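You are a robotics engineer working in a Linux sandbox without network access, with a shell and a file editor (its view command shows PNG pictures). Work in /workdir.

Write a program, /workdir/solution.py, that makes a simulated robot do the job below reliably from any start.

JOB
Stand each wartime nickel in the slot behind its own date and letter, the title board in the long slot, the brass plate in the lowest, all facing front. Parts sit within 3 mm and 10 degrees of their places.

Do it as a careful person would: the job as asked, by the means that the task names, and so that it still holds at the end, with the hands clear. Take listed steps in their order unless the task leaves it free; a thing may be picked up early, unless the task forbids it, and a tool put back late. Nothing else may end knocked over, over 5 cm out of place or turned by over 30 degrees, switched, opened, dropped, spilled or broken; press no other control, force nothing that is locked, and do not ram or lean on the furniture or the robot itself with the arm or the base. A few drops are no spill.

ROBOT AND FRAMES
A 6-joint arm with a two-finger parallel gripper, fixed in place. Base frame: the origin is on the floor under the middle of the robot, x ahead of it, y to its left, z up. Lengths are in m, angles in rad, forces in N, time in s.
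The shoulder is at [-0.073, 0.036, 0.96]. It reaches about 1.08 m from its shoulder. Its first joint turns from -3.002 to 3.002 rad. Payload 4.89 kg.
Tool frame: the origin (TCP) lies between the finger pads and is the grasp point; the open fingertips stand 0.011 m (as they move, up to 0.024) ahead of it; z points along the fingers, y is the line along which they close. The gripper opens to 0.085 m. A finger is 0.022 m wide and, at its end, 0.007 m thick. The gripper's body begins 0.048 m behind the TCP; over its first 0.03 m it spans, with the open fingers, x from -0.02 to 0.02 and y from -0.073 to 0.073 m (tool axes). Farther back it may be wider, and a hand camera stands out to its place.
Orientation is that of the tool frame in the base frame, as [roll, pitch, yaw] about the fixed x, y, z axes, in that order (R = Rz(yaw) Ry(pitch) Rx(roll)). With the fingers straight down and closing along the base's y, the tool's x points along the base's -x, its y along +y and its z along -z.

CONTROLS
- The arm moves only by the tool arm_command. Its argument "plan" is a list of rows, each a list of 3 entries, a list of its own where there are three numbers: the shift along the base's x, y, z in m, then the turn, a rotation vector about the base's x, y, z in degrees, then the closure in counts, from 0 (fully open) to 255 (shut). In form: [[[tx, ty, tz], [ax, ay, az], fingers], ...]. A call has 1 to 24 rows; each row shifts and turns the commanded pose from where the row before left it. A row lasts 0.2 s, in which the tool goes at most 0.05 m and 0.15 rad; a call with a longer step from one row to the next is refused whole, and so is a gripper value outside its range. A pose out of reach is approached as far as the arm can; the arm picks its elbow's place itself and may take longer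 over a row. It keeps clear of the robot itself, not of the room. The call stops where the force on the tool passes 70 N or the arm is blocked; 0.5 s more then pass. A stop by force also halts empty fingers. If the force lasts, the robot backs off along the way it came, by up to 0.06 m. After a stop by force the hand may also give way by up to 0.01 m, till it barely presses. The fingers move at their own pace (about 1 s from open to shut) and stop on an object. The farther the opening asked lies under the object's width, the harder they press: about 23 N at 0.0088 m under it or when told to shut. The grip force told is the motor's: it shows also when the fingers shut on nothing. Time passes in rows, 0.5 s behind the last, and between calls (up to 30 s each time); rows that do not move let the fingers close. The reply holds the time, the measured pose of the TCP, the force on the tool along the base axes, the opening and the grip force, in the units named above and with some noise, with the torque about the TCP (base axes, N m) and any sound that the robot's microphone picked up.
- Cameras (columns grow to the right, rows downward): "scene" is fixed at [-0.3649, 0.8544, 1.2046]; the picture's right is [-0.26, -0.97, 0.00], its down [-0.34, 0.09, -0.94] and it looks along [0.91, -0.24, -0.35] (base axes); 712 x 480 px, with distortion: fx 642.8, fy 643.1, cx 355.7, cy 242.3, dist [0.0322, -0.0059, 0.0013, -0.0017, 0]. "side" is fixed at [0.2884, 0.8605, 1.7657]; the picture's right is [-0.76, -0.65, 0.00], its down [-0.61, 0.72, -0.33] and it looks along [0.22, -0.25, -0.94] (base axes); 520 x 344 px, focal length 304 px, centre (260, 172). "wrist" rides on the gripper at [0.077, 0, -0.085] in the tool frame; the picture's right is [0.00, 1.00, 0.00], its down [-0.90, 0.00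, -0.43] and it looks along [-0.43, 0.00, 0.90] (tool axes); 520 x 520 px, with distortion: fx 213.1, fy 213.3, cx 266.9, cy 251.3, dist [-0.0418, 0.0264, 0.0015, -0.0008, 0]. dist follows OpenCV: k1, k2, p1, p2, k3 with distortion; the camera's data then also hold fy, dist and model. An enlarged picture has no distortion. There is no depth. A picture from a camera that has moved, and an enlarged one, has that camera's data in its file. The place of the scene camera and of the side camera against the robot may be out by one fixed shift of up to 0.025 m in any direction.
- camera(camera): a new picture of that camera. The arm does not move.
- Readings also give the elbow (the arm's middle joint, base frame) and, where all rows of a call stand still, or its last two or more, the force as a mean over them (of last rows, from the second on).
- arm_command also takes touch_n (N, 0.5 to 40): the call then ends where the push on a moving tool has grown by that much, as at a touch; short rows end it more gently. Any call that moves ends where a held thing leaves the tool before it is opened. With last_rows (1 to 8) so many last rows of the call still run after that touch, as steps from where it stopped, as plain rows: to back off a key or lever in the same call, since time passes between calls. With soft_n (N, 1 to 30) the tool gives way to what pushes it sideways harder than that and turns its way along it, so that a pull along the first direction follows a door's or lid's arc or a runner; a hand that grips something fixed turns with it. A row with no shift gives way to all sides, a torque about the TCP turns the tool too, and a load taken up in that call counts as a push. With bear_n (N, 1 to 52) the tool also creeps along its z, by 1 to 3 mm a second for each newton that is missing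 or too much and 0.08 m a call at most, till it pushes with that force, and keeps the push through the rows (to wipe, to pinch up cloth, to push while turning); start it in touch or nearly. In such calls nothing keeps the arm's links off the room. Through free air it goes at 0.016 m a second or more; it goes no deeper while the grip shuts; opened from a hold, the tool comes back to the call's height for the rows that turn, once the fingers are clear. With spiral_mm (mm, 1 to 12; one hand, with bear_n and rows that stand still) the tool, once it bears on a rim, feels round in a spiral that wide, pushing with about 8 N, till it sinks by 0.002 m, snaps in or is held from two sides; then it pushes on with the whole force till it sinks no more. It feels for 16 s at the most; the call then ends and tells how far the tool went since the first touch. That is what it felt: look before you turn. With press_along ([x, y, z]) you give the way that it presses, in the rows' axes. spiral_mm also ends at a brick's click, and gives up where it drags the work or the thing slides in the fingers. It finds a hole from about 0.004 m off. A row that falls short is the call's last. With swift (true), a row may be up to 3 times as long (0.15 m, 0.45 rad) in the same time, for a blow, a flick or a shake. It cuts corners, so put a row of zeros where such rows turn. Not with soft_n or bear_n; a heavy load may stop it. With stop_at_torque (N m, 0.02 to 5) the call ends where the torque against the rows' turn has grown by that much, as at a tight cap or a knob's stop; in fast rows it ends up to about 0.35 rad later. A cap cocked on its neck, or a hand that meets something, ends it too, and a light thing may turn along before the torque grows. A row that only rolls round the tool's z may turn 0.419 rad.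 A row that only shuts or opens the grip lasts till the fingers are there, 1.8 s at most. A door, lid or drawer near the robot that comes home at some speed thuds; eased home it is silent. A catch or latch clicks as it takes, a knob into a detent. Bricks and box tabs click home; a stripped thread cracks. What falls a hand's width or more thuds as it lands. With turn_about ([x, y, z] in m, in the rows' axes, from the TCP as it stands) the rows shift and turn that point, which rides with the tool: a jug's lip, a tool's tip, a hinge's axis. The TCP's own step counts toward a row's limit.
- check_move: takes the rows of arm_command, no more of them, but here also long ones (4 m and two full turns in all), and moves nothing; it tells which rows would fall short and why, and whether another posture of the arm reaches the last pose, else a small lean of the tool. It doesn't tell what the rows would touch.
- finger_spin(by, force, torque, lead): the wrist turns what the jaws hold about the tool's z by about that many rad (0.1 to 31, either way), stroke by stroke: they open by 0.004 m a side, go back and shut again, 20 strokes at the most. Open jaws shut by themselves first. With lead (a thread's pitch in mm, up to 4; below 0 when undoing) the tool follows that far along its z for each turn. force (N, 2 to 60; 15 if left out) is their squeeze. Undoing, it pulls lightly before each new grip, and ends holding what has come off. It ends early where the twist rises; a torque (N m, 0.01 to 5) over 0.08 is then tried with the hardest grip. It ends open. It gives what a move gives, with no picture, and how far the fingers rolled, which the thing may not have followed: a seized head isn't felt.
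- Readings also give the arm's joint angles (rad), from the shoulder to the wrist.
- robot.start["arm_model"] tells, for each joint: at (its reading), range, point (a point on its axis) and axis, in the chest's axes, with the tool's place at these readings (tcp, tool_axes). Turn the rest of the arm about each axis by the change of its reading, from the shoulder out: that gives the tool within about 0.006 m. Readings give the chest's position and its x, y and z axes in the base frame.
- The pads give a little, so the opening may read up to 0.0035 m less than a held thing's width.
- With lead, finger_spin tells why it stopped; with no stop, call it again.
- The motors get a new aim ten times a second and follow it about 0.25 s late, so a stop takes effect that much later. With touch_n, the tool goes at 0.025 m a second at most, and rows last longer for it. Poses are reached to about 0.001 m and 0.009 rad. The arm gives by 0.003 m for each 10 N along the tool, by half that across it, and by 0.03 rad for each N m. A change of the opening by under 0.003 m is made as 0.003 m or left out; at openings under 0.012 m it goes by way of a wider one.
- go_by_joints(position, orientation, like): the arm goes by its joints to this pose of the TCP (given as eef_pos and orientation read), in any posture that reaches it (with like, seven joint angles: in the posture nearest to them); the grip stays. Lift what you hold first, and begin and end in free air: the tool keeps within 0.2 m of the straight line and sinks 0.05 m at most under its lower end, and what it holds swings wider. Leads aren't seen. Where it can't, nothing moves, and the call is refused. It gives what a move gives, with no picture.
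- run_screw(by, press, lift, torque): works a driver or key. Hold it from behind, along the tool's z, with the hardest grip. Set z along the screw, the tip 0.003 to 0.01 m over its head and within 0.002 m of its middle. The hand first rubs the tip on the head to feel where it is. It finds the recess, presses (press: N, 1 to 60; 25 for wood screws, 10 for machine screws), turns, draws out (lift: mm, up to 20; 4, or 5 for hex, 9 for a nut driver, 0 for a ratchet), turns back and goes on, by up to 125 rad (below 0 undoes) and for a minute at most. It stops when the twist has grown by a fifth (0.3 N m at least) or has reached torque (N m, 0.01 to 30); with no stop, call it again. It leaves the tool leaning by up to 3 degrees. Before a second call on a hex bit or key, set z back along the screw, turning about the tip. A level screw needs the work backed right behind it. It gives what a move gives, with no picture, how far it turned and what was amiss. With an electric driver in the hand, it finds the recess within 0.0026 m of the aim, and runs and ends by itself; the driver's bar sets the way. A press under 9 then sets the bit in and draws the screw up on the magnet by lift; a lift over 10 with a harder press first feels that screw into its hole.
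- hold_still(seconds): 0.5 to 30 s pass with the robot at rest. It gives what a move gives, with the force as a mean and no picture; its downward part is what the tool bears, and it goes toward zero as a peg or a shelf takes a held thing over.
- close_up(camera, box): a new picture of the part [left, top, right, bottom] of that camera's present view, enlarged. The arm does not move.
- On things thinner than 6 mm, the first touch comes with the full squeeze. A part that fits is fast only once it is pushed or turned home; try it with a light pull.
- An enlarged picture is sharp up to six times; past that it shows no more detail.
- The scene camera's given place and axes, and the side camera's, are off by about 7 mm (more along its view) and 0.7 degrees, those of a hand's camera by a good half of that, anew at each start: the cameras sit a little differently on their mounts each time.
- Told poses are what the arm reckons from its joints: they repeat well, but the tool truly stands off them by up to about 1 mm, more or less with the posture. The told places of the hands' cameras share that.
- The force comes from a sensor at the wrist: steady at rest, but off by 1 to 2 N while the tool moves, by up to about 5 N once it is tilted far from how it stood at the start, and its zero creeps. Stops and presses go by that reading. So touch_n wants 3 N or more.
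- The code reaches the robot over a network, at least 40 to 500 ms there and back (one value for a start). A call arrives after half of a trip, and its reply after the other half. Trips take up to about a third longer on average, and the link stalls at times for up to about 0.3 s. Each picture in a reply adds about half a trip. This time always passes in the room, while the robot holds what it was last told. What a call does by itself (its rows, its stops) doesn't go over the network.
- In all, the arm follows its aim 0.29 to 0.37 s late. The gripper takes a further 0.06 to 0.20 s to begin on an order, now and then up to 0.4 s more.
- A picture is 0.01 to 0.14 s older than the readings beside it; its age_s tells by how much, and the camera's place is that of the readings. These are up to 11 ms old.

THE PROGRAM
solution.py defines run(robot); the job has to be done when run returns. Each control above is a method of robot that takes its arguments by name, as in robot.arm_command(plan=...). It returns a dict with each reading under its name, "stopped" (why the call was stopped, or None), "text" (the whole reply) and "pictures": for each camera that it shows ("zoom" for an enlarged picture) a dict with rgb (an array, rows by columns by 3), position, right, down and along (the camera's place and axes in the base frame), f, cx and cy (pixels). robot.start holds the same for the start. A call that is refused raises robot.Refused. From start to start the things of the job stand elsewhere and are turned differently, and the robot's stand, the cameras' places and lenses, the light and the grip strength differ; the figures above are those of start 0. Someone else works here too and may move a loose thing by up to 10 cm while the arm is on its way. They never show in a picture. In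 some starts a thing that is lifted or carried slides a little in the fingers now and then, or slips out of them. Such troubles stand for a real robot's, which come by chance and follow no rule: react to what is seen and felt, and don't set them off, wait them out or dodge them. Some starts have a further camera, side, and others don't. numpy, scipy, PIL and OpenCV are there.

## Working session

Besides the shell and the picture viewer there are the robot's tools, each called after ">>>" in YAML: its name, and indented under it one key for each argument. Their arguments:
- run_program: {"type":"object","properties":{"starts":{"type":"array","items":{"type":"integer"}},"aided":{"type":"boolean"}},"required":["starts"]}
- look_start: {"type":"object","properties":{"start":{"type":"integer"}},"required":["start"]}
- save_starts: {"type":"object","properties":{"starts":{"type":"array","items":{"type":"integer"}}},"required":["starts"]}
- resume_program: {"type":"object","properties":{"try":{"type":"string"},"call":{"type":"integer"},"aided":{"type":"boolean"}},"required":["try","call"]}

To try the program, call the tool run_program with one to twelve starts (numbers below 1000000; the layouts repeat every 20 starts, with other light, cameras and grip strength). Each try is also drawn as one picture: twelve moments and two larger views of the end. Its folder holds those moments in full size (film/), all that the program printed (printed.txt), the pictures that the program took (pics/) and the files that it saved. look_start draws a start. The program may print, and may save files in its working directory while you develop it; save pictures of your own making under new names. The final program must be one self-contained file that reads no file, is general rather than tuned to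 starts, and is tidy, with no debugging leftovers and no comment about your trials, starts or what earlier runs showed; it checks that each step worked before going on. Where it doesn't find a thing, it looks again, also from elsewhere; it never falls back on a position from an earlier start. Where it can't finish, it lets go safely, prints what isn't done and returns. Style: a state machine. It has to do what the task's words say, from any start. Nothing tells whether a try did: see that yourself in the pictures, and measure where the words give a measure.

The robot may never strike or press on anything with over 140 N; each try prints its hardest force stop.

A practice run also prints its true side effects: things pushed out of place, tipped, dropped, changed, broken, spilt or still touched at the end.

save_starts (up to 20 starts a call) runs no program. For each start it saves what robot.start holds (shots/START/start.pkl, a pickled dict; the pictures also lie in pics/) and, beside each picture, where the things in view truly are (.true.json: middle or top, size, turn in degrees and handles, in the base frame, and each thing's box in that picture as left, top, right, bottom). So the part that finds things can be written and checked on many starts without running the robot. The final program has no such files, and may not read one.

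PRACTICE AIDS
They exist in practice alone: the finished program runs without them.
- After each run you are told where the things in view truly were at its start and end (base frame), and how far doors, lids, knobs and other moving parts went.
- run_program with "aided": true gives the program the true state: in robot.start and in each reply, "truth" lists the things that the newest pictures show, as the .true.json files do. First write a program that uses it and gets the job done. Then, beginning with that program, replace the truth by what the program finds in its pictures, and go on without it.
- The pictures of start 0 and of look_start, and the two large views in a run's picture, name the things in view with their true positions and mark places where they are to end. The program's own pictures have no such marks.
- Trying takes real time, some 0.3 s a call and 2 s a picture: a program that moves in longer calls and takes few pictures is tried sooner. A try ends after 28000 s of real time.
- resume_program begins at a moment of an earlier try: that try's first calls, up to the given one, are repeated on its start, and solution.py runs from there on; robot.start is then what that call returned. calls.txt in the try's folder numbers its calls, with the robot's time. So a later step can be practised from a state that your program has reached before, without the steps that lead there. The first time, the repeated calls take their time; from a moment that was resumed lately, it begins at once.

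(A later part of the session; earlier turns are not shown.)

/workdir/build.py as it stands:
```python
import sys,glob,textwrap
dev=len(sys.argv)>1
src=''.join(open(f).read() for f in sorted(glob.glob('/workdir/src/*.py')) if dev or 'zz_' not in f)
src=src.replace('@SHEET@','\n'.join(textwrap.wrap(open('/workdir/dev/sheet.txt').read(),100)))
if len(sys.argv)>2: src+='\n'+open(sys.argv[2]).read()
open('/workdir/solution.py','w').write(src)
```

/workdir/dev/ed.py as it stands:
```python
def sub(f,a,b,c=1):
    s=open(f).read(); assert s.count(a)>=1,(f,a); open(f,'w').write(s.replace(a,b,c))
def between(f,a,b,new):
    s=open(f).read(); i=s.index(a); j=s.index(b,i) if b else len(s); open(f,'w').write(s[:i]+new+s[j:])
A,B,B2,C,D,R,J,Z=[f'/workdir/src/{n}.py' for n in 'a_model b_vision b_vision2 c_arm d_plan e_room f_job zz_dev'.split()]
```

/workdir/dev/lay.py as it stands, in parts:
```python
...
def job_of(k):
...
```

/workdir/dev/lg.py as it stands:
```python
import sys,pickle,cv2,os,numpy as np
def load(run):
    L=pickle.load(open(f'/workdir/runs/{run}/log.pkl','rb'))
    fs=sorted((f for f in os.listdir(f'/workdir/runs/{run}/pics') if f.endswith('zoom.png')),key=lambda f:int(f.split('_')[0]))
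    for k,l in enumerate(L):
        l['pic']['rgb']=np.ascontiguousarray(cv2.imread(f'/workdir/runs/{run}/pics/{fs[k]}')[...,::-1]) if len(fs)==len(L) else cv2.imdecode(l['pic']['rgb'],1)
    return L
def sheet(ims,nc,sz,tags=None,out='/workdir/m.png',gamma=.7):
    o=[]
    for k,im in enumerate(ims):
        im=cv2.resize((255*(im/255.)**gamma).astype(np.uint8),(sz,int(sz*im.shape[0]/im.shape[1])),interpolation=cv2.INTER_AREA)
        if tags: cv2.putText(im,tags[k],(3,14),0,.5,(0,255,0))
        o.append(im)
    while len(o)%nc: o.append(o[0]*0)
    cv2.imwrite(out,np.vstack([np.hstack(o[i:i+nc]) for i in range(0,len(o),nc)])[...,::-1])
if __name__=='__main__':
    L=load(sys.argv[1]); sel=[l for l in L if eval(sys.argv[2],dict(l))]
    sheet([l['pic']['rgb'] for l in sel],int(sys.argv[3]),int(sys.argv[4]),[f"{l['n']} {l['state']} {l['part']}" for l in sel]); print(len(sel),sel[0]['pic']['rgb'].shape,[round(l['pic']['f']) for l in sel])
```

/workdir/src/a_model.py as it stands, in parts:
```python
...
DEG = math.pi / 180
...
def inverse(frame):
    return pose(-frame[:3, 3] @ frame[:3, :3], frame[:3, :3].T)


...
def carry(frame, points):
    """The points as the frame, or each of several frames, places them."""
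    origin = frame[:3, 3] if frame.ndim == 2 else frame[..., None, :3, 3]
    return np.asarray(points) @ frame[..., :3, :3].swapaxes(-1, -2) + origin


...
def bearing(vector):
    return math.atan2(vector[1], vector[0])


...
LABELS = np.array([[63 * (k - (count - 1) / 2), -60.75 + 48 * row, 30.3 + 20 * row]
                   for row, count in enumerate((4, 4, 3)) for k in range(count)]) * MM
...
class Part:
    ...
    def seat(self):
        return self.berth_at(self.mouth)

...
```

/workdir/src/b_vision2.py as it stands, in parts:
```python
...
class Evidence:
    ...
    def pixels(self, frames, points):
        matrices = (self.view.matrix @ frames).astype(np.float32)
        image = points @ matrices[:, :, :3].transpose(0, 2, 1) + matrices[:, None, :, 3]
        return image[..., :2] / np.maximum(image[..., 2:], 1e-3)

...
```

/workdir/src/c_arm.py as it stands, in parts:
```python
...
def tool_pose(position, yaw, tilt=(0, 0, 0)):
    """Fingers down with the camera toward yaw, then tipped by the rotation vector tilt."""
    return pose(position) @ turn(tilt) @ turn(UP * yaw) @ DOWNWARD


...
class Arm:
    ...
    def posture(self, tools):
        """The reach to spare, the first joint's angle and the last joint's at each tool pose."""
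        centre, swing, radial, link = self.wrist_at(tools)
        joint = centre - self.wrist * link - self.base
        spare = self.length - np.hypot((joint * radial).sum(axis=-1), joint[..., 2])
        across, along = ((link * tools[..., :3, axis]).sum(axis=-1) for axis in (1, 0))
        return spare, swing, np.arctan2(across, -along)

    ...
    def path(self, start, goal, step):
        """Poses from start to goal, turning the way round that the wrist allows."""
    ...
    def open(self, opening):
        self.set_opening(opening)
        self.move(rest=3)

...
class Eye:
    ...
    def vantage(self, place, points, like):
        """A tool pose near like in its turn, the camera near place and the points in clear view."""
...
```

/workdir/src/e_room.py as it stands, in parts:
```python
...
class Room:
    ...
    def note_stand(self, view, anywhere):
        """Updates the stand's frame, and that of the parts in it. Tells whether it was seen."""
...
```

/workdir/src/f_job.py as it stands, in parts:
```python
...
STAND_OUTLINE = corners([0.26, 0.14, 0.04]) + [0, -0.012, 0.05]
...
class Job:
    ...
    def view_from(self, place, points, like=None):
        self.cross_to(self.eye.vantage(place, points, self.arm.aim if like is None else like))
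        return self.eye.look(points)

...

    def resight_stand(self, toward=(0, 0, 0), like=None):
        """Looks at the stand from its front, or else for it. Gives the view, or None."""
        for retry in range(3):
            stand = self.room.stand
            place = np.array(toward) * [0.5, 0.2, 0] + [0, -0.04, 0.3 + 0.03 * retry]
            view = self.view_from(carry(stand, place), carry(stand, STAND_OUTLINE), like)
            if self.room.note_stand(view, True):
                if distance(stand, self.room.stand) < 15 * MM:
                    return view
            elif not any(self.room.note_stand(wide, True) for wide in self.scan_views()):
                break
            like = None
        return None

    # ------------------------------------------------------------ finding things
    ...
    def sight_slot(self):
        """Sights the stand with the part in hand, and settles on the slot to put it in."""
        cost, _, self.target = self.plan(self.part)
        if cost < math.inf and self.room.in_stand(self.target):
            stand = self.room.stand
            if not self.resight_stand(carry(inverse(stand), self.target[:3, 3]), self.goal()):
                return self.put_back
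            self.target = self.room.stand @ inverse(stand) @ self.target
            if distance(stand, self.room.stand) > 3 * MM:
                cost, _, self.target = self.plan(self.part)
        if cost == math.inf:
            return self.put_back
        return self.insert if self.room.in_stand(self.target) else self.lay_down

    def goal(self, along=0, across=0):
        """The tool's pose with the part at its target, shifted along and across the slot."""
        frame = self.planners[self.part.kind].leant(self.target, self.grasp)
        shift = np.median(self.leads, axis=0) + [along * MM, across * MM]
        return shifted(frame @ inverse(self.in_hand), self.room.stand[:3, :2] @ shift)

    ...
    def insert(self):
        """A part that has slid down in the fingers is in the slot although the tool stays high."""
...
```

>>> run_program:
  starts: [0,1,2,4,5,7,8,9,12,15,16,17]
  aided: true

```text
start 0: the program ran to its end; ended at 383 s after 198 calls; force stops 0; side effects: wnd on the floor; wnd on the floor; wns on the floor; wnp on the floor; picture: runs/032_start0/film.png
truly, at the start (base frame, m): stepped coin stand middle [0.515, 0.667, 0.795], turned -49.0 degrees; wartime nickel holder middle [0.675, 0.543, 0.793], turned -43.0 degrees; wartime nickel holder middle [0.271, 0.825, 0.793], turned -44.0 degrees; wartime nickel holder middle [0.688, 0.44, 0.793], turned -43.0 degrees; wartime nickel holder middle [0.26, 0.928, 0.793], turned -44.0 degrees; wartime nickel holder middle [0.374, 0.816, 0.793], turned -44.0 degrees; wartime nickel holder middle [0.733, 0.488, 0.793], turned -43.0 degrees; wartime nickel holder middle [0.214, 0.881, 0.793], turned -44.0 degrees; wartime nickel holder middle [0.63, 0.495, 0.793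], turned -43.0 degrees; wartime nickel holder middle [0.746, 0.385, 0.793], turned -43.0 degrees; wartime nickel holder middle [0.328, 0.769, 0.793], turned -44.0 degrees; wartime nickel holder middle [0.317, 0.872, 0.793], turned -44.0 degrees; title board middle [0.782, 0.539, 0.81], turned -43.0 degrees; brass plate middle [0.366, 0.922, 0.782], turned -44.0 degrees
truly, at the end (base frame, m): stepped coin stand middle [0.515, 0.667, 0.795], turned -49.0 degrees; wartime nickel holder middle [0.589, 0.647, 0.855], turned -47.0 degrees; wartime nickel holder middle [0.496, 0.735, 0.855], turned -47.0 degrees; wartime nickel holder middle [0.543, 0.637, 0.824], turned -73.0 degrees; wartime nickel holder middle [0.326, 0.119, 0.003], turned -62.0 degrees; wartime nickel holder middle [0.513, 0.616, 0.809], turned -57.0 degrees; wartime nickel holder middle [0.543, 0.567, 0.815], turned -64.0 degrees; wartime nickel holder middle [-0.341, 0.998, 0.003], turned -30.0 degrees; wartime nickel holder middle [1.032, 0.744, 0.003], turned 5.0 degrees; wartime nickel holder middle [0.391, 0.645, 0.003], turned -44.0 degrees; wartime nickel holder middle [0.494, 0.673, 0.813], turned -13.0 degrees; wartime nickel holder middle [0.438, 0.69, 0.804], turned -49.0 degrees; title board middle [0.781, 0.539, 0.81], turned -43.0 degrees; brass plate middle [0.366, 0.921, 0.782], turned -45.0 degrees; first nickel board middle [0.318, 0.873, 0.768], turned -45.0 degrees; second nickel board middle [0.735, 0.49, 0.774], turned -43.0 degrees

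start 1: the program ran to its end; ended at 399 s after 194 calls; force stops 0; side effects: none; picture: runs/032_start1/film.png
truly, at the start (base frame, m): stepped coin stand middle [0.541, 0.603, 0.795], turned -50.0 degrees; wartime nickel holder middle [0.682, 0.411, 0.793], turned -47.0 degrees; wartime nickel holder middle [0.277, 0.751, 0.793], turned -33.0 degrees; wartime nickel holder middle [0.688, 0.308, 0.793], turned -47.0 degrees; wartime nickel holder middle [0.245, 0.85, 0.793], turned -33.0 degrees; wartime nickel holder middle [0.38, 0.763, 0.793], turned -33.0 degrees; wartime nickel holder middle [0.737, 0.353, 0.793], turned -47.0 degrees; wartime nickel holder middle [0.209, 0.794, 0.793], turned -33.0 degrees; wartime nickel holder middle [0.634, 0.366, 0.793], turned -47.0 degrees; wartime nickel holder middle [0.743, 0.249, 0.793], turned -47.0 degrees; wartime nickel holder middle [0.344, 0.708, 0.793], turned -33.0 degrees; wartime nickel holder middle [0.312, 0.806, 0.793], turned -33.0 degrees; title board middle [0.788, 0.4, 0.81], turned -47.0 degrees; brass plate middle [0.35, 0.865, 0.782], turned -33.0 degrees
truly, at the end (base frame, m): stepped coin stand middle [0.541, 0.603, 0.795], turned -50.0 degrees; wartime nickel holder middle [0.584, 0.491, 0.815], turned -70.0 degrees; wartime nickel holder middle [0.463, 0.467, 0.763], turned -55.0 degrees; wartime nickel holder middle [0.591, 0.538, 0.813], turned -46.0 degrees; wartime nickel holder middle [0.462, 0.74, 0.763], turned 39.0 degrees; wartime nickel holder middle [0.544, 0.66, 0.855], turned -49.0 degrees; wartime nickel holder middle [0.391, 0.572, 0.763], turned -54.0 degrees; wartime nickel holder middle [0.495, 0.653, 0.835], turned -53.0 degrees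; wartime nickel holder middle [0.523, 0.533, 0.797], turned -64.0 degrees; wartime nickel holder middle [0.622, 0.521, 0.828], turned -63.0 degrees; wartime nickel holder middle [0.504, 0.444, 0.785], turned 69.0 degrees; wartime nickel holder middle [0.495, 0.563, 0.793], turned -41.0 degrees; title board middle [0.788, 0.4, 0.81], turned -47.0 degrees; brass plate middle [0.35, 0.865, 0.782], turned -33.0 degrees; second nickel board middle [0.738, 0.354, 0.774], turned -47.0 degrees; nickel middle [0.797, 0.759, 0.763], turned -55.0 degrees

start 2: the program ran to its end; ended at 386 s after 197 calls; force stops 0; side effects: wnd on the floor; wns on the floor; wnp on the floor; picture: runs/032_start2/film.png
truly, at the start (base frame, m): stepped coin stand middle [0.535, 0.632, 0.795], turned -42.0 degrees; wartime nickel holder middle [0.722, 0.465, 0.793], turned -37.0 degrees; wartime nickel holder middle [0.31, 0.8, 0.793], turned -39.0 degrees; wartime nickel holder middle [0.746, 0.364, 0.793], turned -37.0 degrees; wartime nickel holder middle [0.29, 0.902, 0.793], turned -39.0 degrees; wartime nickel holder middle [0.414, 0.8, 0.793], turned -39.0 degrees; wartime nickel holder middle [0.786, 0.417, 0.793], turned -37.0 degrees; wartime nickel holder middle [0.249, 0.851, 0.793], turned -39.0 degrees; wartime nickel holder middle [0.682, 0.412, 0.793], turned -37.0 degrees; wartime nickel holder middle [0.81, 0.316, 0.793], turned -37.0 degrees; wartime nickel holder middle [0.372, 0.749, 0.793], turned -39.0 degrees; wartime nickel holder middle [0.352, 0.851, 0.793], turned -39.0 degrees; title board middle [0.828, 0.473, 0.81], turned -37.0 degrees; brass plate middle [0.397, 0.905, 0.782], turned -39.0 degrees; first nickel board middle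 [0.354, 0.852, 0.768], turned -39.0 degrees
truly, at the end (base frame, m): stepped coin stand middle [0.535, 0.632, 0.795], turned -42.0 degrees; wartime nickel holder middle [0.555, 0.561, 0.815], turned -37.0 degrees; wartime nickel holder middle [0.505, 0.592, 0.793], turned 49.0 degrees; wartime nickel holder middle [0.627, 0.624, 0.833], turned -28.0 degrees; wartime nickel holder middle [0.195, 0.621, 0.003], turned -49.0 degrees; wartime nickel holder middle [0.546, 0.705, 0.833], turned -21.0 degrees; wartime nickel holder middle [0.464, 0.619, 0.797], turned -32.0 degrees; wartime nickel holder middle [0.482, 0.655, 0.818], turned -82.0 degrees; wartime nickel holder middle [0.408, 0.662, 0.793], turned -154.0 degrees; wartime nickel holder middle [0.346, -0.386, 0.003], turned -164.0 degrees; wartime nickel holder middle [0.441, 0.682, 0.813], turned -69.0 degrees; wartime nickel holder middle [0.411, 0.84, 0.025], turned 83.0 degrees; title board middle [0.828, 0.473, 0.81], turned -37.0 degrees; brass plate middle [0.397, 0.905, 0.782], turned -39.0 degrees; nickel middle [0.742, 0.881, 0.763], turned -45.0 degrees; nickel middle [0.785, 0.842, 0.763], turned -35.0 degrees

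start 4: the program ran to its end; ended at 408 s after 203 calls; force stops 0; side effects: wnd on the floor; wns on the floor; wns on the floor; wnp on the floor; picture: runs/032_start4/film.png
truly, at the start (base frame, m): stepped coin stand middle [0.487, 0.62, 0.795], turned -52.0 degrees; wartime nickel holder middle [0.654, 0.463, 0.793], turned -42.0 degrees; wartime nickel holder middle [0.237, 0.825, 0.793], turned -51.0 degrees; wartime nickel holder middle [0.669, 0.361, 0.793], turned -42.0 degrees; wartime nickel holder middle [0.238, 0.929, 0.793], turned -51.0 degrees; wartime nickel holder middle [0.339, 0.805, 0.793], turned -51.0 degrees; wartime nickel holder middle [0.713, 0.41, 0.793], turned -42.0 degrees; wartime nickel holder middle [0.187, 0.887, 0.793], turned -51.0 degrees; wartime nickel holder middle [0.609, 0.414, 0.793], turned -42.0 degrees; wartime nickel holder middle [0.728, 0.307, 0.793], turned -42.0 degrees; wartime nickel holder middle [0.288, 0.763, 0.793], turned -51.0 degrees; wartime nickel holder middle [0.289, 0.867, 0.793], turned -51.0 degrees; title board middle [0.76, 0.462, 0.81], turned -42.0 degrees; brass plate middle [0.343, 0.911, 0.782], turned -51.0 degrees
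truly, at the end (base frame, m): stepped coin stand middle [0.487, 0.62, 0.795], turned -52.0 degrees; wartime nickel holder middle [0.31, 0.519, 0.003], turned -136.0 degrees; wartime nickel holder middle [0.385, 0.747, 0.763], turned 17.0 degrees; wartime nickel holder middle [0.566, 0.645, 0.833], turned -47.0 degrees; wartime nickel holder middle [0.362, -0.749, 0.025], turned 85.0 degrees; wartime nickel holder middle [-0.389, 0.552, 0.003], turned -102.0 degrees; wartime nickel holder middle [0.471, 0.648, 0.826], turned 38.0 degrees; wartime nickel holder middle [0.445, 0.651, 0.835], turned -44.0 degrees; wartime nickel holder middle [0.282, 0.731, 0.003], turned -114.0 degrees; wartime nickel holder middle [0.432, 0.596, 0.793], turned 69.0 degrees; wartime nickel holder middle [0.505, 0.704, 0.833], turned -75.0 degrees; wartime nickel holder middle [0.414, 0.705, 0.835], turned -71.0 degrees; title board middle [0.76, 0.462, 0.81], turned -42.0 degrees; brass plate middle [0.342, 0.911, 0.782], turned -51.0 degrees; first nickel board middle [0.29, 0.868, 0.768], turned -51.0 degrees

start 5: the program ran to its end; ended at 394 s after 184 calls; force stops 0; side effects: wnd on the floor; wns on the floor; wnp on the floor; picture: runs/032_start5/film.png
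truly, at the start (base frame, m): stepped coin stand middle [0.441, 0.602, 0.795], turned -46.0 degrees; wartime nickel holder middle [0.639, 0.436, 0.793], turned -56.0 degrees; wartime nickel holder middle [0.216, 0.764, 0.793], turned -44.0 degrees; wartime nickel holder middle [0.629, 0.333, 0.793], turned -56.0 degrees; wartime nickel holder middle [0.205, 0.867, 0.793], turned -44.0 degrees; wartime nickel holder middle [0.319, 0.755, 0.793], turned -44.0 degrees; wartime nickel holder middle [0.684, 0.37, 0.793], turned -56.0 degrees; wartime nickel holder middle [0.158, 0.819, 0.793], turned -44.0 degrees; wartime nickel holder middle [0.584, 0.399, 0.793], turned -56.0 degrees; wartime nickel holder middle [0.675, 0.267, 0.793], turned -56.0 degrees; wartime nickel holder middle [0.273, 0.708, 0.793], turned -44.0 degrees; wartime nickel holder middle [0.262, 0.811, 0.793], turned -44.0 degrees; title board middle [0.742, 0.41, 0.81], turned -56.0 degrees; brass plate middle [0.311, 0.861, 0.782], turned -44.0 degrees; first nickel board middle [0.263, 0.812, 0.768], turned -44.0 degrees
truly, at the end (base frame, m): stepped coin stand middle [0.441, 0.602, 0.795], turned -46.0 degrees; wartime nickel holder middle [0.476, 0.519, 0.815], turned -47.0 degrees; wartime nickel holder middle [0.35, 0.671, 0.835], turned -53.0 degrees; wartime nickel holder middle [0.24, 0.443, 0.003], turned -67.0 degrees; wartime nickel holder middle [0.341, 0.619, 0.815], turned -51.0 degrees; wartime nickel holder middle [0.252, 0.512, 0.003], turned 4.0 degrees; wartime nickel holder middle [0.481, 0.541, 0.835], turned -52.0 degrees; wartime nickel holder middle [0.281, 0.178, 0.003], turned 137.0 degrees; wartime nickel holder middle [0.521, 0.564, 0.855], turned -53.0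 degrees; wartime nickel holder middle [0.468, 0.655, 0.833], turned -78.0 degrees; wartime nickel holder middle [0.418, 0.527, 0.793], turned 28.0 degrees; wartime nickel holder middle [0.498, 0.562, 0.835], turned -45.0 degrees; title board middle [0.74, 0.409, 0.81], turned -55.0 degrees; brass plate middle [0.31, 0.86, 0.782], turned -44.0 degrees; first nickel board middle [0.262, 0.811, 0.768], turned -44.0 degrees
truly, parts that move: scale tare button slides from 0 (shut) to 2 (open) mm: -0 at the start, -0 to -0 on the way, -0 at the end

start 7: the program ran to its end; ended at 407 s after 201 calls; force stops 0; side effects: none; picture: runs/032_start7/film.png
truly, at the start (base frame, m): stepped coin stand middle [0.478, 0.596, 0.795], turned -42.0 degrees; wartime nickel holder middle [0.615, 0.413, 0.793], turned -41.0 degrees; wartime nickel holder middle [0.213, 0.763, 0.793], turned -46.0 degrees; wartime nickel holder middle [0.632, 0.311, 0.793], turned -41.0 degrees; wartime nickel holder middle [0.204, 0.867, 0.793], turned -46.0 degrees; wartime nickel holder middle [0.316, 0.752, 0.793], turned -46.0 degrees; wartime nickel holder middle [0.675, 0.361, 0.793], turned -41.0 degrees; wartime nickel holder middle [0.157, 0.821, 0.793], turned -46.0 degrees; wartime nickel holder middle [0.572, 0.363, 0.793], turned -41.0 degrees; wartime nickel holder middle [0.693, 0.259, 0.793], turned -41.0 degrees; wartime nickel holder middle [0.269, 0.706, 0.793], turned -46.0 degrees; wartime nickel holder middle [0.26, 0.81, 0.793], turned -46.0 degrees; title board middle [0.721, 0.414, 0.81], turned -41.0 degrees; brass plate middle [0.31, 0.859, 0.782], turned -46.0 degrees
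truly, at the end (base frame, m): stepped coin stand middle [0.478, 0.596, 0.795], turned -42.0 degrees; wartime nickel holder middle [0.423, 0.469, 0.763], turned -51.0 degrees; wartime nickel holder middle [0.505, 0.69, 0.833], turned -34.0 degrees; wartime nickel holder middle [0.44, 0.414, 0.763], turned 30.0 degrees; wartime nickel holder middle [0.509, 0.56, 0.813], turned -44.0 degrees; wartime nickel holder middle [0.532, 0.61, 0.855], turned -36.0 degrees; wartime nickel holder middle [0.35, 0.535, 0.763], turned 47.0 degrees; wartime nickel holder middle [0.383, 0.621, 0.807], turned -46.0 degrees; wartime nickel holder middle [0.405, 0.492, 0.774], turned -66.0 degrees; wartime nickel holder middle [0.44, 0.635, 0.824], turned -42.0 degrees; wartime nickel holder middle [0.299, 0.608, 0.772], turned -150.0 degrees; wartime nickel holder middle [0.4, 0.584, 0.793], turned -43.0 degrees; title board middle [0.72, 0.413, 0.81], turned -41.0 degrees; brass plate middle [0.309, 0.857, 0.782], turned -46.0 degrees; nickel middle [0.726, 0.759, 0.763], turned -55.0 degrees; nickel middle [0.679, 0.807, 0.763], turned -35.0 degrees

start 8: the program ran to its end; ended at 404 s after 199 calls; force stops 0; side effects: none; picture: runs/032_start8/film.png
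truly, at the start (base frame, m): stepped coin stand middle [0.568, 0.57, 0.795], turned -41.0 degrees; wartime nickel holder middle [0.725, 0.402, 0.793], turned -47.0 degrees; wartime nickel holder middle [0.305, 0.745, 0.793], turned -56.0 degrees; wartime nickel holder middle [0.731, 0.298, 0.793], turned -47.0 degrees; wartime nickel holder middle [0.315, 0.848, 0.793], turned -56.0 degrees; wartime nickel holder middle [0.405, 0.716, 0.793], turned -56.0 degrees; wartime nickel holder middle [0.78, 0.343, 0.793], turned -47.0 degrees; wartime nickel holder middle [0.26, 0.811, 0.793], turned -56.0 degrees; wartime nickel holder middle [0.677, 0.357, 0.793], turned -47.0 degrees; wartime nickel holder middle [0.785, 0.24, 0.793], turned -47.0 degrees; wartime nickel holder middle [0.35, 0.678, 0.793], turned -56.0 degrees; wartime nickel holder middle [0.36, 0.782, 0.793], turned -56.0 degrees; title board middle [0.831, 0.39, 0.81], turned -47.0 degrees; brass plate middle [0.418, 0.821, 0.782], turned -56.0 degrees; second nickel board middle [0.781, 0.344, 0.774], turned -47.0 degrees
truly, at the end (base frame, m): stepped coin stand middle [0.568, 0.57, 0.795], turned -41.0 degrees; wartime nickel holder middle [0.451, 0.607, 0.815], turned -113.0 degrees; wartime nickel holder middle [0.61, 0.534, 0.824], turned -48.0 degrees; wartime nickel holder middle [0.489, 0.569, 0.815], turned -58.0 degrees; wartime nickel holder middle [0.628, 0.582, 0.855], turned -27.0 degrees; wartime nickel holder middle [0.554, 0.648, 0.846], turned -41.0 degrees; wartime nickel holder middle [0.554, 0.41, 0.763], turned -42.0 degrees; wartime nickel holder middle [0.565, 0.609, 0.855], turned -35.0 degrees; wartime nickel holder middle [0.489, 0.477, 0.774], turned -39.0 degrees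; wartime nickel holder middle [0.563, 0.559, 0.835], turned -35.0 degrees; wartime nickel holder middle [0.553, 0.521, 0.803], turned -41.0 degrees; wartime nickel holder middle [0.499, 0.453, 0.763], turned -39.0 degrees; title board middle [0.831, 0.39, 0.81], turned -47.0 degrees; brass plate middle [0.418, 0.821, 0.782], turned -56.0 degrees; second nickel board middle [0.781, 0.344, 0.774], turned -47.0 degrees

start 9: the program ran to its end; ended at 404 s after 186 calls; force stops 0; side effects: none; picture: runs/032_start9/film.png
truly, at the start (base frame, m): stepped coin stand middle [0.469, 0.517, 0.795], turned -44.0 degrees; wartime nickel holder middle [0.627, 0.371, 0.793], turned -55.0 degrees; wartime nickel holder middle [0.186, 0.734, 0.793], turned -55.0 degrees; wartime nickel holder middle [0.618, 0.268, 0.793], turned -55.0 degrees; wartime nickel holder middle [0.194, 0.838, 0.793], turned -55.0 degrees; wartime nickel holder middle [0.286, 0.707, 0.793], turned -55.0 degrees; wartime nickel holder middle [0.672, 0.305, 0.793], turned -55.0 degrees; wartime nickel holder middle [0.14, 0.8, 0.793], turned -55.0 degrees; wartime nickel holder middle [0.572, 0.334, 0.793], turned -55.0 degrees; wartime nickel holder middle [0.663, 0.202, 0.793], turned -55.0 degrees; wartime nickel holder middle [0.232, 0.669, 0.793], turned -55.0 degrees; wartime nickel holder middle [0.24, 0.772, 0.793], turned -55.0 degrees; title board middle [0.73, 0.345, 0.81], turned -55.0 degrees; brass plate middle [0.297, 0.812, 0.782], turned -55.0 degrees; second nickel board middle [0.674, 0.307, 0.774], turned -55.0 degrees
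truly, at the end (base frame, m): stepped coin stand middle [0.469, 0.517, 0.795], turned -44.0 degrees; wartime nickel holder middle [0.371, 0.536, 0.8], turned -55.0 degrees; wartime nickel holder middle [0.502, 0.472, 0.84], turned -41.0 degrees; wartime nickel holder middle [0.554, 0.485, 0.855], turned -40.0 degrees; wartime nickel holder middle [0.394, 0.523, 0.81], turned -79.0 degrees; wartime nickel holder middle [0.564, 0.528, 0.833], turned -48.0 degrees; wartime nickel holder middle [0.518, 0.439, 0.835], turned -51.0 degrees; wartime nickel holder middle [0.381, 0.415, 0.77], turned -47.0 degrees; wartime nickel holder middle [0.381, 0.421, 0.763], turned -46.0 degrees; wartime nickel holder middle [0.484, 0.5, 0.813], turned 46.0 degrees; wartime nickel holder middle [0.456, 0.536, 0.826], turned -28.0 degrees; wartime nickel holder middle [0.371, 0.533, 0.793], turned -35.0 degrees; title board middle [0.729, 0.345, 0.81], turned -55.0 degrees; brass plate middle [0.297, 0.812, 0.782], turned -55.0 degrees; nickel middle [0.679, 0.736, 0.763], turned -35.0 degrees; second nickel board middle [0.674, 0.307, 0.774], turned -55.0 degrees
truly, parts that move: scale tare button slides from 0 (shut) to 2 (open) mm: -0 at the start, -0 to -0 on the way, -0 at the end

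start 12: the program ran to its end; ended at 399 s after 183 calls; force stops 0; side effects: wnd on the floor; wnp on the floor; picture: runs/032_start12/film.png
truly, at the start (base frame, m): stepped coin stand middle [0.485, 0.644, 0.795], turned -51.0 degrees; wartime nickel holder middle [0.655, 0.451, 0.793], turned -37.0 degrees; wartime nickel holder middle [0.248, 0.801, 0.793], turned -42.0 degrees; wartime nickel holder middle [0.678, 0.35, 0.793], turned -37.0 degrees; wartime nickel holder middle [0.232, 0.904, 0.793], turned -42.0 degrees; wartime nickel holder middle [0.351, 0.797, 0.793], turned -42.0 degrees; wartime nickel holder middle [0.718, 0.403, 0.793], turned -37.0 degrees; wartime nickel holder middle [0.188, 0.855, 0.793], turned -42.0 degrees; wartime nickel holder middle [0.615, 0.399, 0.793], turned -37.0 degrees; wartime nickel holder middle [0.742, 0.302, 0.793], turned -37.0 degrees; wartime nickel holder middle [0.307, 0.748, 0.793], turned -42.0 degrees; wartime nickel holder middle [0.292, 0.85, 0.793], turned -42.0 degrees; title board middle [0.761, 0.459, 0.81], turned -37.0 degrees; brass plate middle [0.338, 0.903, 0.782], turned -42.0 degrees
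truly, at the end (base frame, m): stepped coin stand middle [0.485, 0.644, 0.795], turned -51.0 degrees; wartime nickel holder middle [0.83, 0.104, 0.025], turned -29.0 degrees; wartime nickel holder middle [0.382, 0.689, 0.815], turned -52.0 degrees; wartime nickel holder middle [0.59, 0.467, 0.768], turned -37.0 degrees; wartime nickel holder middle [0.407, 0.721, 0.835], turned -51.0 degrees; wartime nickel holder middle [0.481, 0.655, 0.824], turned -51.0 degrees; wartime nickel holder middle [0.567, 0.595, 0.855], turned -71.0 degrees; wartime nickel holder middle [0.334, -0.168, 0.003], turned 172.0 degrees; wartime nickel holder middle [0.393, 0.543, 0.763], turned 13.0 degrees; wartime nickel holder middle [0.552, 0.661, 0.833], turned -84.0 degrees; wartime nickel holder middle [0.48, 0.558, 0.815], turned -51.0 degrees; wartime nickel holder middle [0.415, 0.628, 0.793], turned -61.0 degrees; title board middle [0.76, 0.458, 0.81], turned -37.0 degrees; brass plate middle [0.338, 0.902, 0.782], turned -42.0 degrees; first nickel board middle [0.292, 0.851, 0.768], turned -42.0 degrees

start 15: the program ran to its end; ended at 373 s after 203 calls; force stops 0; side effects: wnd on the floor; wnd on the floor; wns on the floor; wnp on the floor; wnp on the floor; picture: runs/032_start15/film.png
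truly, at the start (base frame, m): stepped coin stand middle [0.55, 0.483, 0.795], turned -46.0 degrees; wartime nickel holder middle [0.734, 0.335, 0.793], turned -43.0 degrees; wartime nickel holder middle [0.302, 0.668, 0.793], turned -58.0 degrees; wartime nickel holder middle [0.747, 0.233, 0.793], turned -43.0 degrees; wartime nickel holder middle [0.314, 0.771, 0.793], turned -58.0 degrees; wartime nickel holder middle [0.4, 0.636, 0.793], turned -58.0 degrees; wartime nickel holder middle [0.792, 0.281, 0.793], turned -43.0 degrees; wartime nickel holder middle [0.259, 0.736, 0.793], turned -58.0 degrees; wartime nickel holder middle [0.689, 0.287, 0.793], turned -43.0 degrees; wartime nickel holder middle [0.805, 0.178, 0.793], turned -43.0 degrees; wartime nickel holder middle [0.344, 0.601, 0.793], turned -58.0 degrees; wartime nickel holder middle [0.357, 0.704, 0.793], turned -58.0 degrees; title board middle [0.84, 0.332, 0.81], turned -43.0 degrees; brass plate middle [0.416, 0.741, 0.782], turned -58.0 degrees
truly, at the end (base frame, m): stepped coin stand middle [0.55, 0.483, 0.795], turned -46.0 degrees; wartime nickel holder middle [0.505, 0.511, 0.813], turned -46.0 degrees; wartime nickel holder middle [0.622, 0.413, 0.831], turned 134.0 degrees; wartime nickel holder middle [-0.054, 0.276, 0.003], turned 48.0 degrees; wartime nickel holder middle [0.544, 0.473, 0.817], turned -76.0 degrees; wartime nickel holder middle [0.596, 0.424, 0.835], turned -66.0 degrees; wartime nickel holder middle [0.513, 0.428, 0.793], turned -48.0 degrees; wartime nickel holder middle [0.203, -0.362, 0.003], turned 83.0 degrees; wartime nickel holder middle [0.639, 0.329, 0.785], turned 28.0 degrees; wartime nickel holder middle [0.767, -0.696, 0.003], turned -74.0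 degrees; wartime nickel holder middle [0.138, 0.376, 0.003], turned -124.0 degrees; wartime nickel holder middle [0.406, 0.813, 0.003], turned -24.0 degrees; title board middle [0.84, 0.331, 0.81], turned -43.0 degrees; brass plate middle [0.416, 0.741, 0.782], turned -58.0 degrees; second nickel board middle [0.793, 0.281, 0.774], turned -43.0 degrees

start 16: the program ran to its end; ended at 401 s after 201 calls; force stops 0; side effects: wnd on the floor; wnd on the floor; wnp on the floor; wnp on the floor; picture: runs/032_start16/film.png
truly, at the start (base frame, m): stepped coin stand middle [0.521, 0.516, 0.795], turned -43.0 degrees; wartime nickel holder middle [0.698, 0.373, 0.793], turned -47.0 degrees; wartime nickel holder middle [0.247, 0.71, 0.793], turned -52.0 degrees; wartime nickel holder middle [0.704, 0.27, 0.793], turned -47.0 degrees; wartime nickel holder middle [0.25, 0.814, 0.793], turned -52.0 degrees; wartime nickel holder middle [0.348, 0.688, 0.793], turned -52.0 degrees; wartime nickel holder middle [0.752, 0.315, 0.793], turned -47.0 degrees; wartime nickel holder middle [0.198, 0.773, 0.793], turned -52.0 degrees; wartime nickel holder middle [0.649, 0.329, 0.793], turned -47.0 degrees; wartime nickel holder middle [0.758, 0.211, 0.793], turned -47.0 degrees; wartime nickel holder middle [0.296, 0.647, 0.793], turned -52.0 degrees; wartime nickel holder middle [0.299, 0.751, 0.793], turned -52.0 degrees; title board middle [0.804, 0.362, 0.81], turned -47.0 degrees; brass plate middle [0.354, 0.794, 0.782], turned -52.0 degrees; second nickel board middle [0.754, 0.316, 0.774], turned -47.0 degrees
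truly, at the end (base frame, m): stepped coin stand middle [0.521, 0.516, 0.795], turned -43.0 degrees; wartime nickel holder middle [0.551, 0.352, 0.003], turned -166.0 degrees; wartime nickel holder middle [0.414, 0.562, 0.815], turned -32.0 degrees; wartime nickel holder middle [0.567, 0.557, 0.833], turned -40.0 degrees; wartime nickel holder middle [0.535, 0.389, 0.008], turned -121.0 degrees; wartime nickel holder middle [0.526, 0.608, 0.833], turned -31.0 degrees; wartime nickel holder middle [0.526, 0.468, 0.808], turned 139.0 degrees; wartime nickel holder middle [0.472, 0.497, 0.803], turned 47.0 degrees; wartime nickel holder middle [0.517, 0.526, 0.824], turned -42.0 degrees; wartime nickel holder middle [0.286, 0.111, 0.003], turned -130.0 degrees; wartime nickel holder middle [0.484, 0.599, 0.003], turned 60.0 degrees; wartime nickel holder middle [0.43, 0.525, 0.815], turned -60.0 degrees; title board middle [0.802, 0.361, 0.81], turned -47.0 degrees; brass plate middle [0.352, 0.793, 0.782], turned -51.0 degrees

start 17: the program ran to its end; ended at 417 s after 196 calls; force stops 0; side effects: wnd on the floor; wns on the floor; wnp on the floor; picture: runs/032_start17/film.png
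truly, at the start (base frame, m): stepped coin stand middle [0.45, 0.668, 0.795], turned -47.0 degrees; wartime nickel holder middle [0.64, 0.504, 0.793], turned -42.0 degrees; wartime nickel holder middle [0.171, 0.839, 0.793], turned -46.0 degrees; wartime nickel holder middle [0.656, 0.402, 0.793], turned -42.0 degrees; wartime nickel holder middle [0.163, 0.942, 0.793], turned -46.0 degrees; wartime nickel holder middle [0.274, 0.828, 0.793], turned -46.0 degrees; wartime nickel holder middle [0.7, 0.451, 0.793], turned -42.0 degrees; wartime nickel holder middle [0.115, 0.896, 0.793], turned -46.0 degrees; wartime nickel holder middle [0.596, 0.455, 0.793], turned -42.0 degrees; wartime nickel holder middle [0.716, 0.349, 0.793], turned -42.0 degrees; wartime nickel holder middle [0.227, 0.782, 0.793], turned -46.0 degrees; wartime nickel holder middle [0.218, 0.885, 0.793], turned -46.0 degrees; title board middle [0.746, 0.503, 0.81], turned -42.0 degrees; brass plate middle [0.269, 0.934, 0.782], turned -46.0 degrees; second nickel board middle [0.701, 0.453, 0.774], turned -42.0 degrees
truly, at the end (base frame, m): stepped coin stand middle [0.45, 0.668, 0.795], turned -47.0 degrees; wartime nickel holder middle [0.473, 0.543, 0.793], turned 40.0 degrees; wartime nickel holder middle [0.434, 0.716, 0.003], turned 69.0 degrees; wartime nickel holder middle [0.195, 0.921, 0.003], turned 114.0 degrees; wartime nickel holder middle [0.52, 0.617, 0.828], turned -137.0 degrees; wartime nickel holder middle [0.29, 0.641, 0.763], turned -15.0 degrees; wartime nickel holder middle [0.428, 0.687, 0.813], turned -46.0 degrees; wartime nickel holder middle [0.322, 0.806, 0.003], turned 21.0 degrees; wartime nickel holder middle [0.567, 0.521, 0.768], turned -166.0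 degrees; wartime nickel holder middle [0.425, 0.613, 0.793], turned 41.0 degrees; wartime nickel holder middle [0.491, 0.68, 0.855], turned -57.0 degrees; wartime nickel holder middle [0.404, 0.726, 0.827], turned -33.0 degrees; title board middle [0.746, 0.503, 0.81], turned -42.0 degrees; brass plate middle [0.268, 0.933, 0.782], turned -46.0 degrees; second nickel board middle [0.701, 0.452, 0.774], turned -42.0 degrees; nickel middle [0.679, 0.877, 0.763], turned -35.0 degrees
```

```bash
cd /workdir && cat > /tmp/h.py <<'EOF'
import glob,re,collections,ast
C=collections.defaultdict(list)
for f in sorted(glob.glob('runs/032_start*/dev.txt')):
    for l in open(f):
        if l.startswith('DROP'):
            m=re.match(r'DROP (\S+) (\[.*?\]) (\d+) (\d+) (.*)',l); z=float(m[1]); at=ast.literal_eval(m[2]); nb,na=int(m[3]),int(m[4]); new=ast.literal_eval(m[5])
            floor=na<nb or any(p[2]<-100 for p in new)
            C[z].append((floor,at,new))
for z in sorted(C):
    print(z,len(C[z]),sum(c[0] for c in C[z]), 'by y:',[(lo,sum(c[0] for c in C[z] if lo<=c[1][1]<lo+40),sum(1 for c in C[z] if lo<=c[1][1]<lo+40)) for lo in (-100,-60,-20,20)])
EOF
python3 /tmp/h.py
```

```text
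0.14 44 7 by y: [(-100, 0, 0), (-60, 6, 25), (-20, 0, 7), (20, 1, 12)]
0.168 45 6 by y: [(-100, 0, 0), (-60, 4, 16), (-20, 1, 17), (20, 1, 12)]
0.21 42 10 by y: [(-100, 0, 0), (-60, 4, 15), (-20, 4, 17), (20, 2, 10)]
```

```bash
cd /workdir && python3 dev/lg.py 029_start412 "state=='sight_slot'" 5 300; cp m.png m1.png; python3 dev/lg.py 029_start411 "state=='sight_slot'" 5 300
```

```text
13 (520, 520, 3) [337, 338, 349, 348, 357, 357, 374, 347, 344, 356, 349, 396, 325]
14 (520, 520, 3) [337, 347, 356, 342, 350, 351, 350, 358, 362, 351, 346, 339, 408, 331]
```

View /workdir/m1.png

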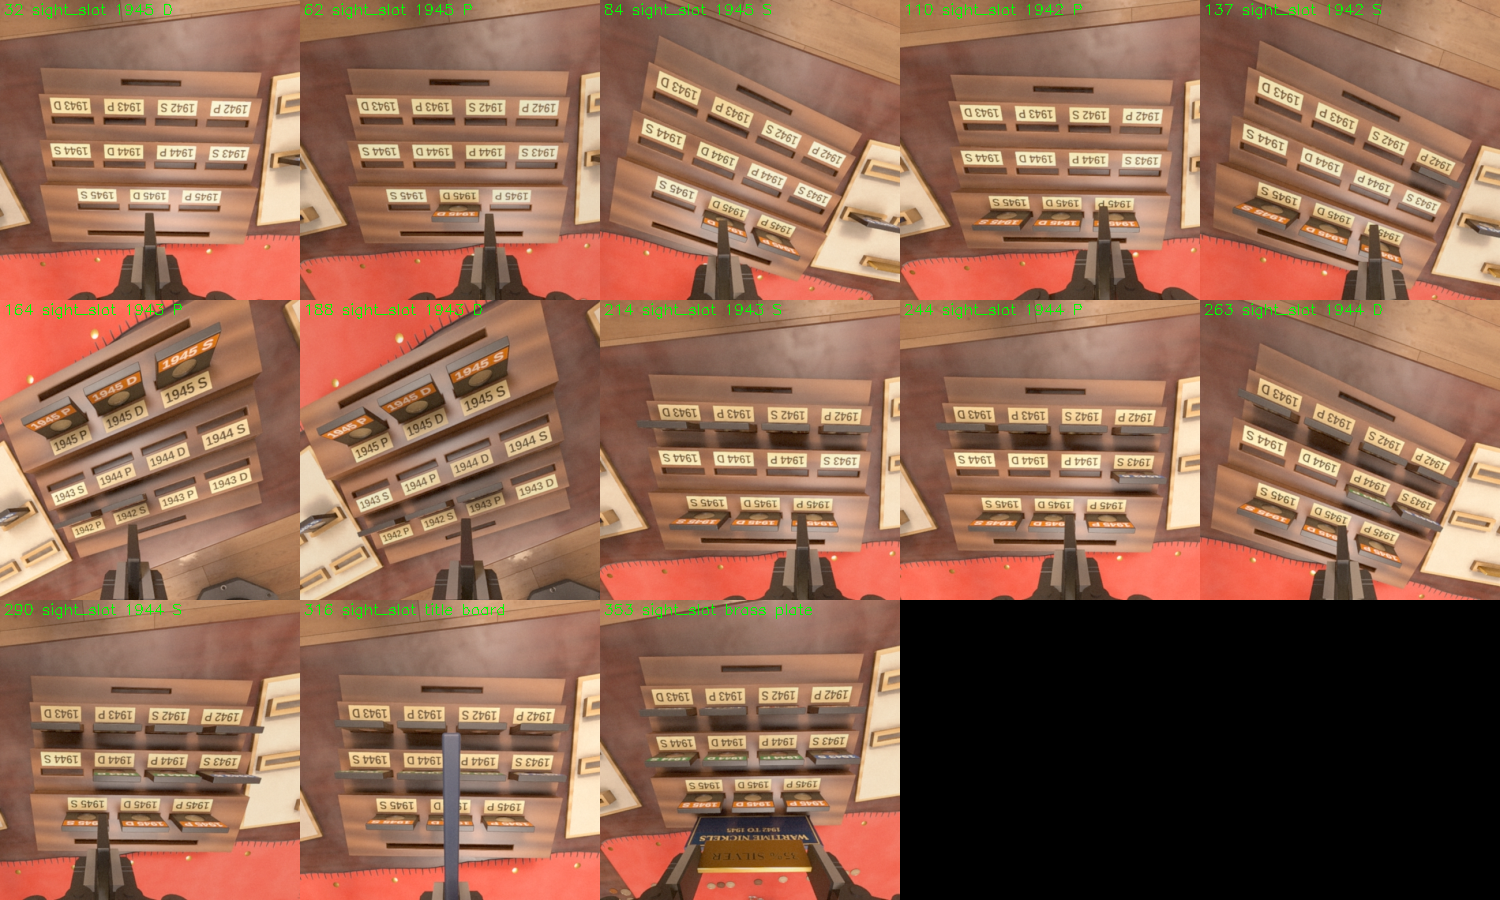

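```bash
cd /workdir && cat > /tmp/e.py <<'EOF'
import sys; sys.path.insert(0,'dev')
from ed import *
between(J,'''    def resight_stand(self''','''            if self.room.note_stand(view, True):''','''    def resight_stand(self, toward=(0, 0, 0)):
        """Looks at the stand from its front, or else for it. Gives the view, or None.

        The camera is on the robot's side, so that a held part hangs away from the table's edge.
        """
        for retry in range(3):
            stand = self.room.stand
            place = np.array(toward) * [0.5, 0.15, 0] + [0, -0.037, 0.265 + 0.045 * retry]
            like = tool_pose(stand[:3, 3], bearing(self.arm.base - stand[:3, 3]))
            view = self.view_from(carry(stand, place), carry(stand, STAND_OUTLINE), like)
''')
sub(J,'''                break
            like = None
''','''                break
''')
sub(J,'''self.target[:3, 3]), self.goal()):''','''self.target[:3, 3])):''')
EOF
python3 /tmp/e.py; python3 build.py dev; cat dev/lay.py | head -40
```

```text
import sys,pickle,time,copy; sys.path.insert(0,'/workdir')
import solution as S
from solution import *
import kin
np.set_printoptions(precision=2,suppress=True,linewidth=200)
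class R: 
    Refused=KeyboardInterrupt
    def __init__(s,k): s.start=pickle.load(open(f'/workdir/shots/{k}/start.pkl','rb'))
LEFT={"1944 D":(-80,-134),"1942 S":(0,-134),"1945 D":(80,-134),"1943 D":(-80,-68),"1945 S":(0,-68),"1943 S":(80,-68)}
RIGHT={"1945 P":(-80,-134),"1943 P":(0,-134),"1944 S":(80,-134),"1942 P":(-80,-68),"1944 P":(0,-68)}
_P={}
_Pl=S.Planner
def _mk(arm,kind,g):
    if g.__name__!="grasps_of": return _Pl(arm,kind,g)
    if kind not in _P: _P[kind]=_Pl(arm,kind,g)
    p=copy.copy(_P[kind]); p.arm=arm; return p
S.Planner=_mk
def job_of(k):
    j=Job(R(k)); r=j.room; T=kin.truth(k); f=lambda n:[t for t in T if n in t['name']]
    st=f('stand')[0]; r.table=.76; r.stand=upright([*st['centre'][:2],.76],st['yaw']*DEG)
    P=r.named
    for i,d in enumerate(DATES): P[d].mouth=LABELS[i]+LABEL_TO_SLOT
    for name,arr in(('brass plate',LEFT),('title board',RIGHT)):
        t=f(name)
        if not t: print('missing',name); continue
        t=t[0]; F=upright(t['centre'],t['yaw']*DEG); P[name].pose=P[name].rest=F
        for d,(x,y) in arr.items():
            G=F@pose([x*MM,y*MM,0]); G[2,3]=.793
            h=min(f('holder'),key=lambda h:np.linalg.norm(h['centre']-G[:3,3]))
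            if np.linalg.norm(h['centre']-G[:3,3])<.006: G=upright(h['centre'],h['yaw']*DEG)
            P[d].pose=P[d].rest=G
    return j
def gdesc(g,F=None):
    z=g.tool[:3,2]; s=('F' if g.by_faces else 'E' if g.force==12 else 'C')
    return s+(f"{math.degrees(math.acos(-(F@g.tool)[2,2])):.0f}" if F is not None else '')
def simulate(j,verbose=True):
    out=[]; tot=0
    for it in range(40):
        st=j.choose()
        if st.__name__!='sight_part': break
```

```bash
cd /workdir && cat > dev/van.py <<'EOF'
import sys; sys.path[:0]=['/workdir','/workdir/dev']
from lay import *
for k in range(20):
    j=job_of(k); St=j.room.stand; out=[]
    for name in ('1942 P','1943 D','1944 P','1945 P','1945 S','title board','brass plate'):
        p=j.room.named[name]; got=[]
        def vf(place,points,like=None):
            T=j.eye.vantage(place,points,like); px=j.eye.pixels(T,carry(St,LABELS))
            got.append((T,((px>15)&(px<[505,300])).all(axis=1).sum())); raise KeyError
        j.view_from=vf
        try: j.resight_stand(p.seat[:3,3])
        except KeyError: pass
        T,n=got[0]; c=carry(inverse(St),T[:3,3])*1000
        out.append(f"[{c[0]:4.0f}{c[1]:5.0f}{c[2]:4.0f} t{math.degrees(math.acos(min(1,-T[2,2]))):2.0f} r{math.degrees(j.arm.posture(T)[2]):4.0f} n{n}]")
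    print(k,f"{bearing(St[:,0])/DEG:.0f}",*out)
EOF
OMP_NUM_THREADS=1 python3 dev/van.py
```

```text
0 -49 [ -46   33 180 t 0 r   9 n11] [  49   33 180 t 0 r   3 n11] [ -14   40 180 t 0 r   7 n11] [ -30   48 180 t 0 r   8 n11] [  33   48 180 t 0 r   4 n11] [   1   53 180 t 0 r   6 n11] [   1   27 180 t 0 r   6 n11]
1 -50 [ -47   33 180 t 0 r   5 n11] [  47   33 180 t 0 r  -2 n11] [ -16   40 180 t 0 r   2 n11] [ -31   48 180 t 0 r   4 n11] [  32   48 180 t 0 r  -1 n11] [   0   53 180 t 0 r   1 n11] [  -0   27 180 t 0 r   1 n11]
2 -42 [ -54   33 180 t 0 r  -6 n11] [  40   33 180 t 0 r -12 n11] [ -23   40 180 t 0 r  -8 n11] [ -38   47 180 t 0 r  -7 n11] [  25   47 180 t 0 r -11 n11] [  -7   53 180 t 0 r  -9 n11] [  -7   27 180 t 0 r  -9 n11]
3 -147 [  -5   40 180 t 0 r  95 n11] [  51   33 180 t 0 r  95 n11] [  -5   41 180 t 0 r  95 n11] [  -7   51 180 t 0 r  94 n11] [  36   47 180 t 0 r  94 n11] [   4   53 180 t 0 r  94 n11] [   4   27 180 t 0 r  96 n11]
4 -52 [ -50   33 180 t 0 r   9 n11] [  45   33 180 t 0 r   2 n11] [ -18   40 180 t 0 r   6 n11] [ -34   47 180 t 0 r   7 n11] [  29   47 180 t 0 r   3 n11] [  -3   53 180 t 0 r   5 n11] [  -3   27 180 t 0 r   5 n11]
5 -46 [ -42   33 180 t 0 r  10 n11] [  53   33 180 t 0 r   3 n11] [ -10   40 180 t 0 r   7 n11] [ -26   47 180 t 0 r   9 n11] [  37   47 180 t 0 r   4 n11] [   5   53 180 t 0 r   6 n11] [   5   27 180 t 0 r   6 n11]
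6 -155 [ -14   49 180 t 0 r  98 n11] [  41   33 180 t 0 r 100 n11] [ -12   44 180 t 0 r  98 n11] [ -17   55 180 t 0 r  97 n11] [  25   47 180 t 0 r  99 n11] [  -7   53 180 t 0 r  98 n11] [  -5   27 180 t 0 r  99 n11]
7 -42 [ -57   33 180 t 0 r  -6 n11] [  38   33 180 t 0 r -13 n11] [ -25   40 180 t 0 r  -9 n11] [ -41   47 180 t 0 r  -7 n11] [  22   47 180 t 0 r -12 n11] [  -9   52 180 t 0 r -10 n11] [  -9   26 180 t 0 r -10 n11]
8 -41 [ -46   33 180 t 0 r  -6 n11] [  48   33 180 t 0 r -13 n11] [ -15   40 180 t 0 r  -9 n11] [ -31   48 180 t 0 r  -7 n11] [  32   48 180 t 0 r -12 n11] [   1   53 180 t 0 r  -9 n11] [   1   27 180 t 0 r -10 n11]
9 -44 [ -55   33 180 t 0 r  -7 n11] [  40   33 180 t 0 r -15 n11] [ -23   40 180 t 0 r  -9 n11] [ -39   47 180 t 0 r  -8 n11] [  24   47 180 t 0 r -13 n11] [  -8   53 180 t 0 r -11 n11] [  -8   26 180 t 0 r -11 n11]
10 117 [ -38   33 180 t 0 r-160 n11] [  57   33 180 t 0 r-153 n11] [  -6   40 180 t 0 r-158 n11] [ -22   47 180 t 0 r-159 n11] [  41   47 180 t 0 r-154 n11] [   9   52 180 t 0 r-156 n11] [   9   26 180 t 0 r-157 n11]
11 61 [ -11   28 183 t15 r -94 n11] [  62   32 180 t 0 r -93 n11] [ -28   39 180 t 0 r-114 n11] [ -44   47 180 t 0 r-113 n11] [  19   47 180 t 0 r-112 n11] [ -12   52 180 t 0 r-112 n11] [  15   25 180 t 0 r -94 n11]
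12 -51 [ -49   33 180 t 0 r  10 n11] [  46   33 180 t 0 r   3 n11] [ -17   40 180 t 0 r   7 n11] [ -33   48 180 t 0 r   8 n11] [  30   48 180 t 0 r   4 n11] [  -1   53 180 t 0 r   6 n11] [  -1   27 180 t 0 r   6 n11]
13 -151 [ -49   33 180 t 0 r  96 n11] [  46   33 180 t 0 r  97 n11] [ -17   40 180 t 0 r  95 n11] [ -33   48 180 t 0 r  94 n11] [  30   48 180 t 0 r  95 n11] [  -1   53 180 t 0 r  94 n11] [  -1   27 180 t 0 r  97 n11]
14 -126 [ -42   33 180 t 0 r  75 n11] [  53   33 180 t 0 r  72 n11] [ -10   40 180 t 0 r  73 n11] [ -26   47 180 t 0 r  73 n11] [  37   47 180 t 0 r  71 n11] [   5   53 180 t 0 r  72 n11] [   5   27 180 t 0 r  74 n11]
15 -46 [ -48   33 180 t 0 r  -7 n11] [  46   33 180 t 0 r -14 n11] [ -17   40 180 t 0 r  -9 n11] [ -32   48 180 t 0 r  -8 n11] [  31   48 180 t 0 r -13 n11] [  -1   53 180 t 0 r -10 n11] [  -1   27 180 t 0 r -11 n11]
16 -43 [ -49   33 180 t 0 r  -7 n11] [  46   33 180 t 0 r -14 n11] [ -17   40 180 t 0 r  -9 n11] [ -33   48 180 t 0 r  -8 n11] [  30   48 180 t 0 r -13 n11] [  -2   53 180 t 0 r -10 n11] [  -2   27 180 t 0 r -11 n11]
17 -47 [ -43   33 180 t 0 r  13 n11] [  51   33 180 t 0 r   6 n11] [ -12   40 180 t 0 r  10 n11] [ -27   47 180 t 0 r  11 n11] [  36   47 180 t 0 r   7 n11] [   4   53 180 t 0 r   9 n11] [   4   27 180 t 0 r   9 n11]
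18 -44 [ -48   33 180 t 0 r  -6 n11] [  46   33 180 t 0 r -13 n11] [ -17   40 180 t 0 r  -9 n11] [ -32   48 180 t 0 r  -7 n11] [  31   48 180 t 0 r -12 n11] [  -1   53 180 t 0 r -10 n11] [  -1   27 180 t 0 r -10 n11]
19 -43 [ -52   33 180 t 0 r  -6 n11] [  43   33 180 t 0 r -13 n11] [ -20   40 180 t 0 r  -8 n11] [ -36   47 180 t 0 r  -7 n11] [  27   47 180 t 0 r -12 n11] [  -5   53 180 t 0 r  -9 n11] [  -5   27 180 t 0 r -10 n11]
```

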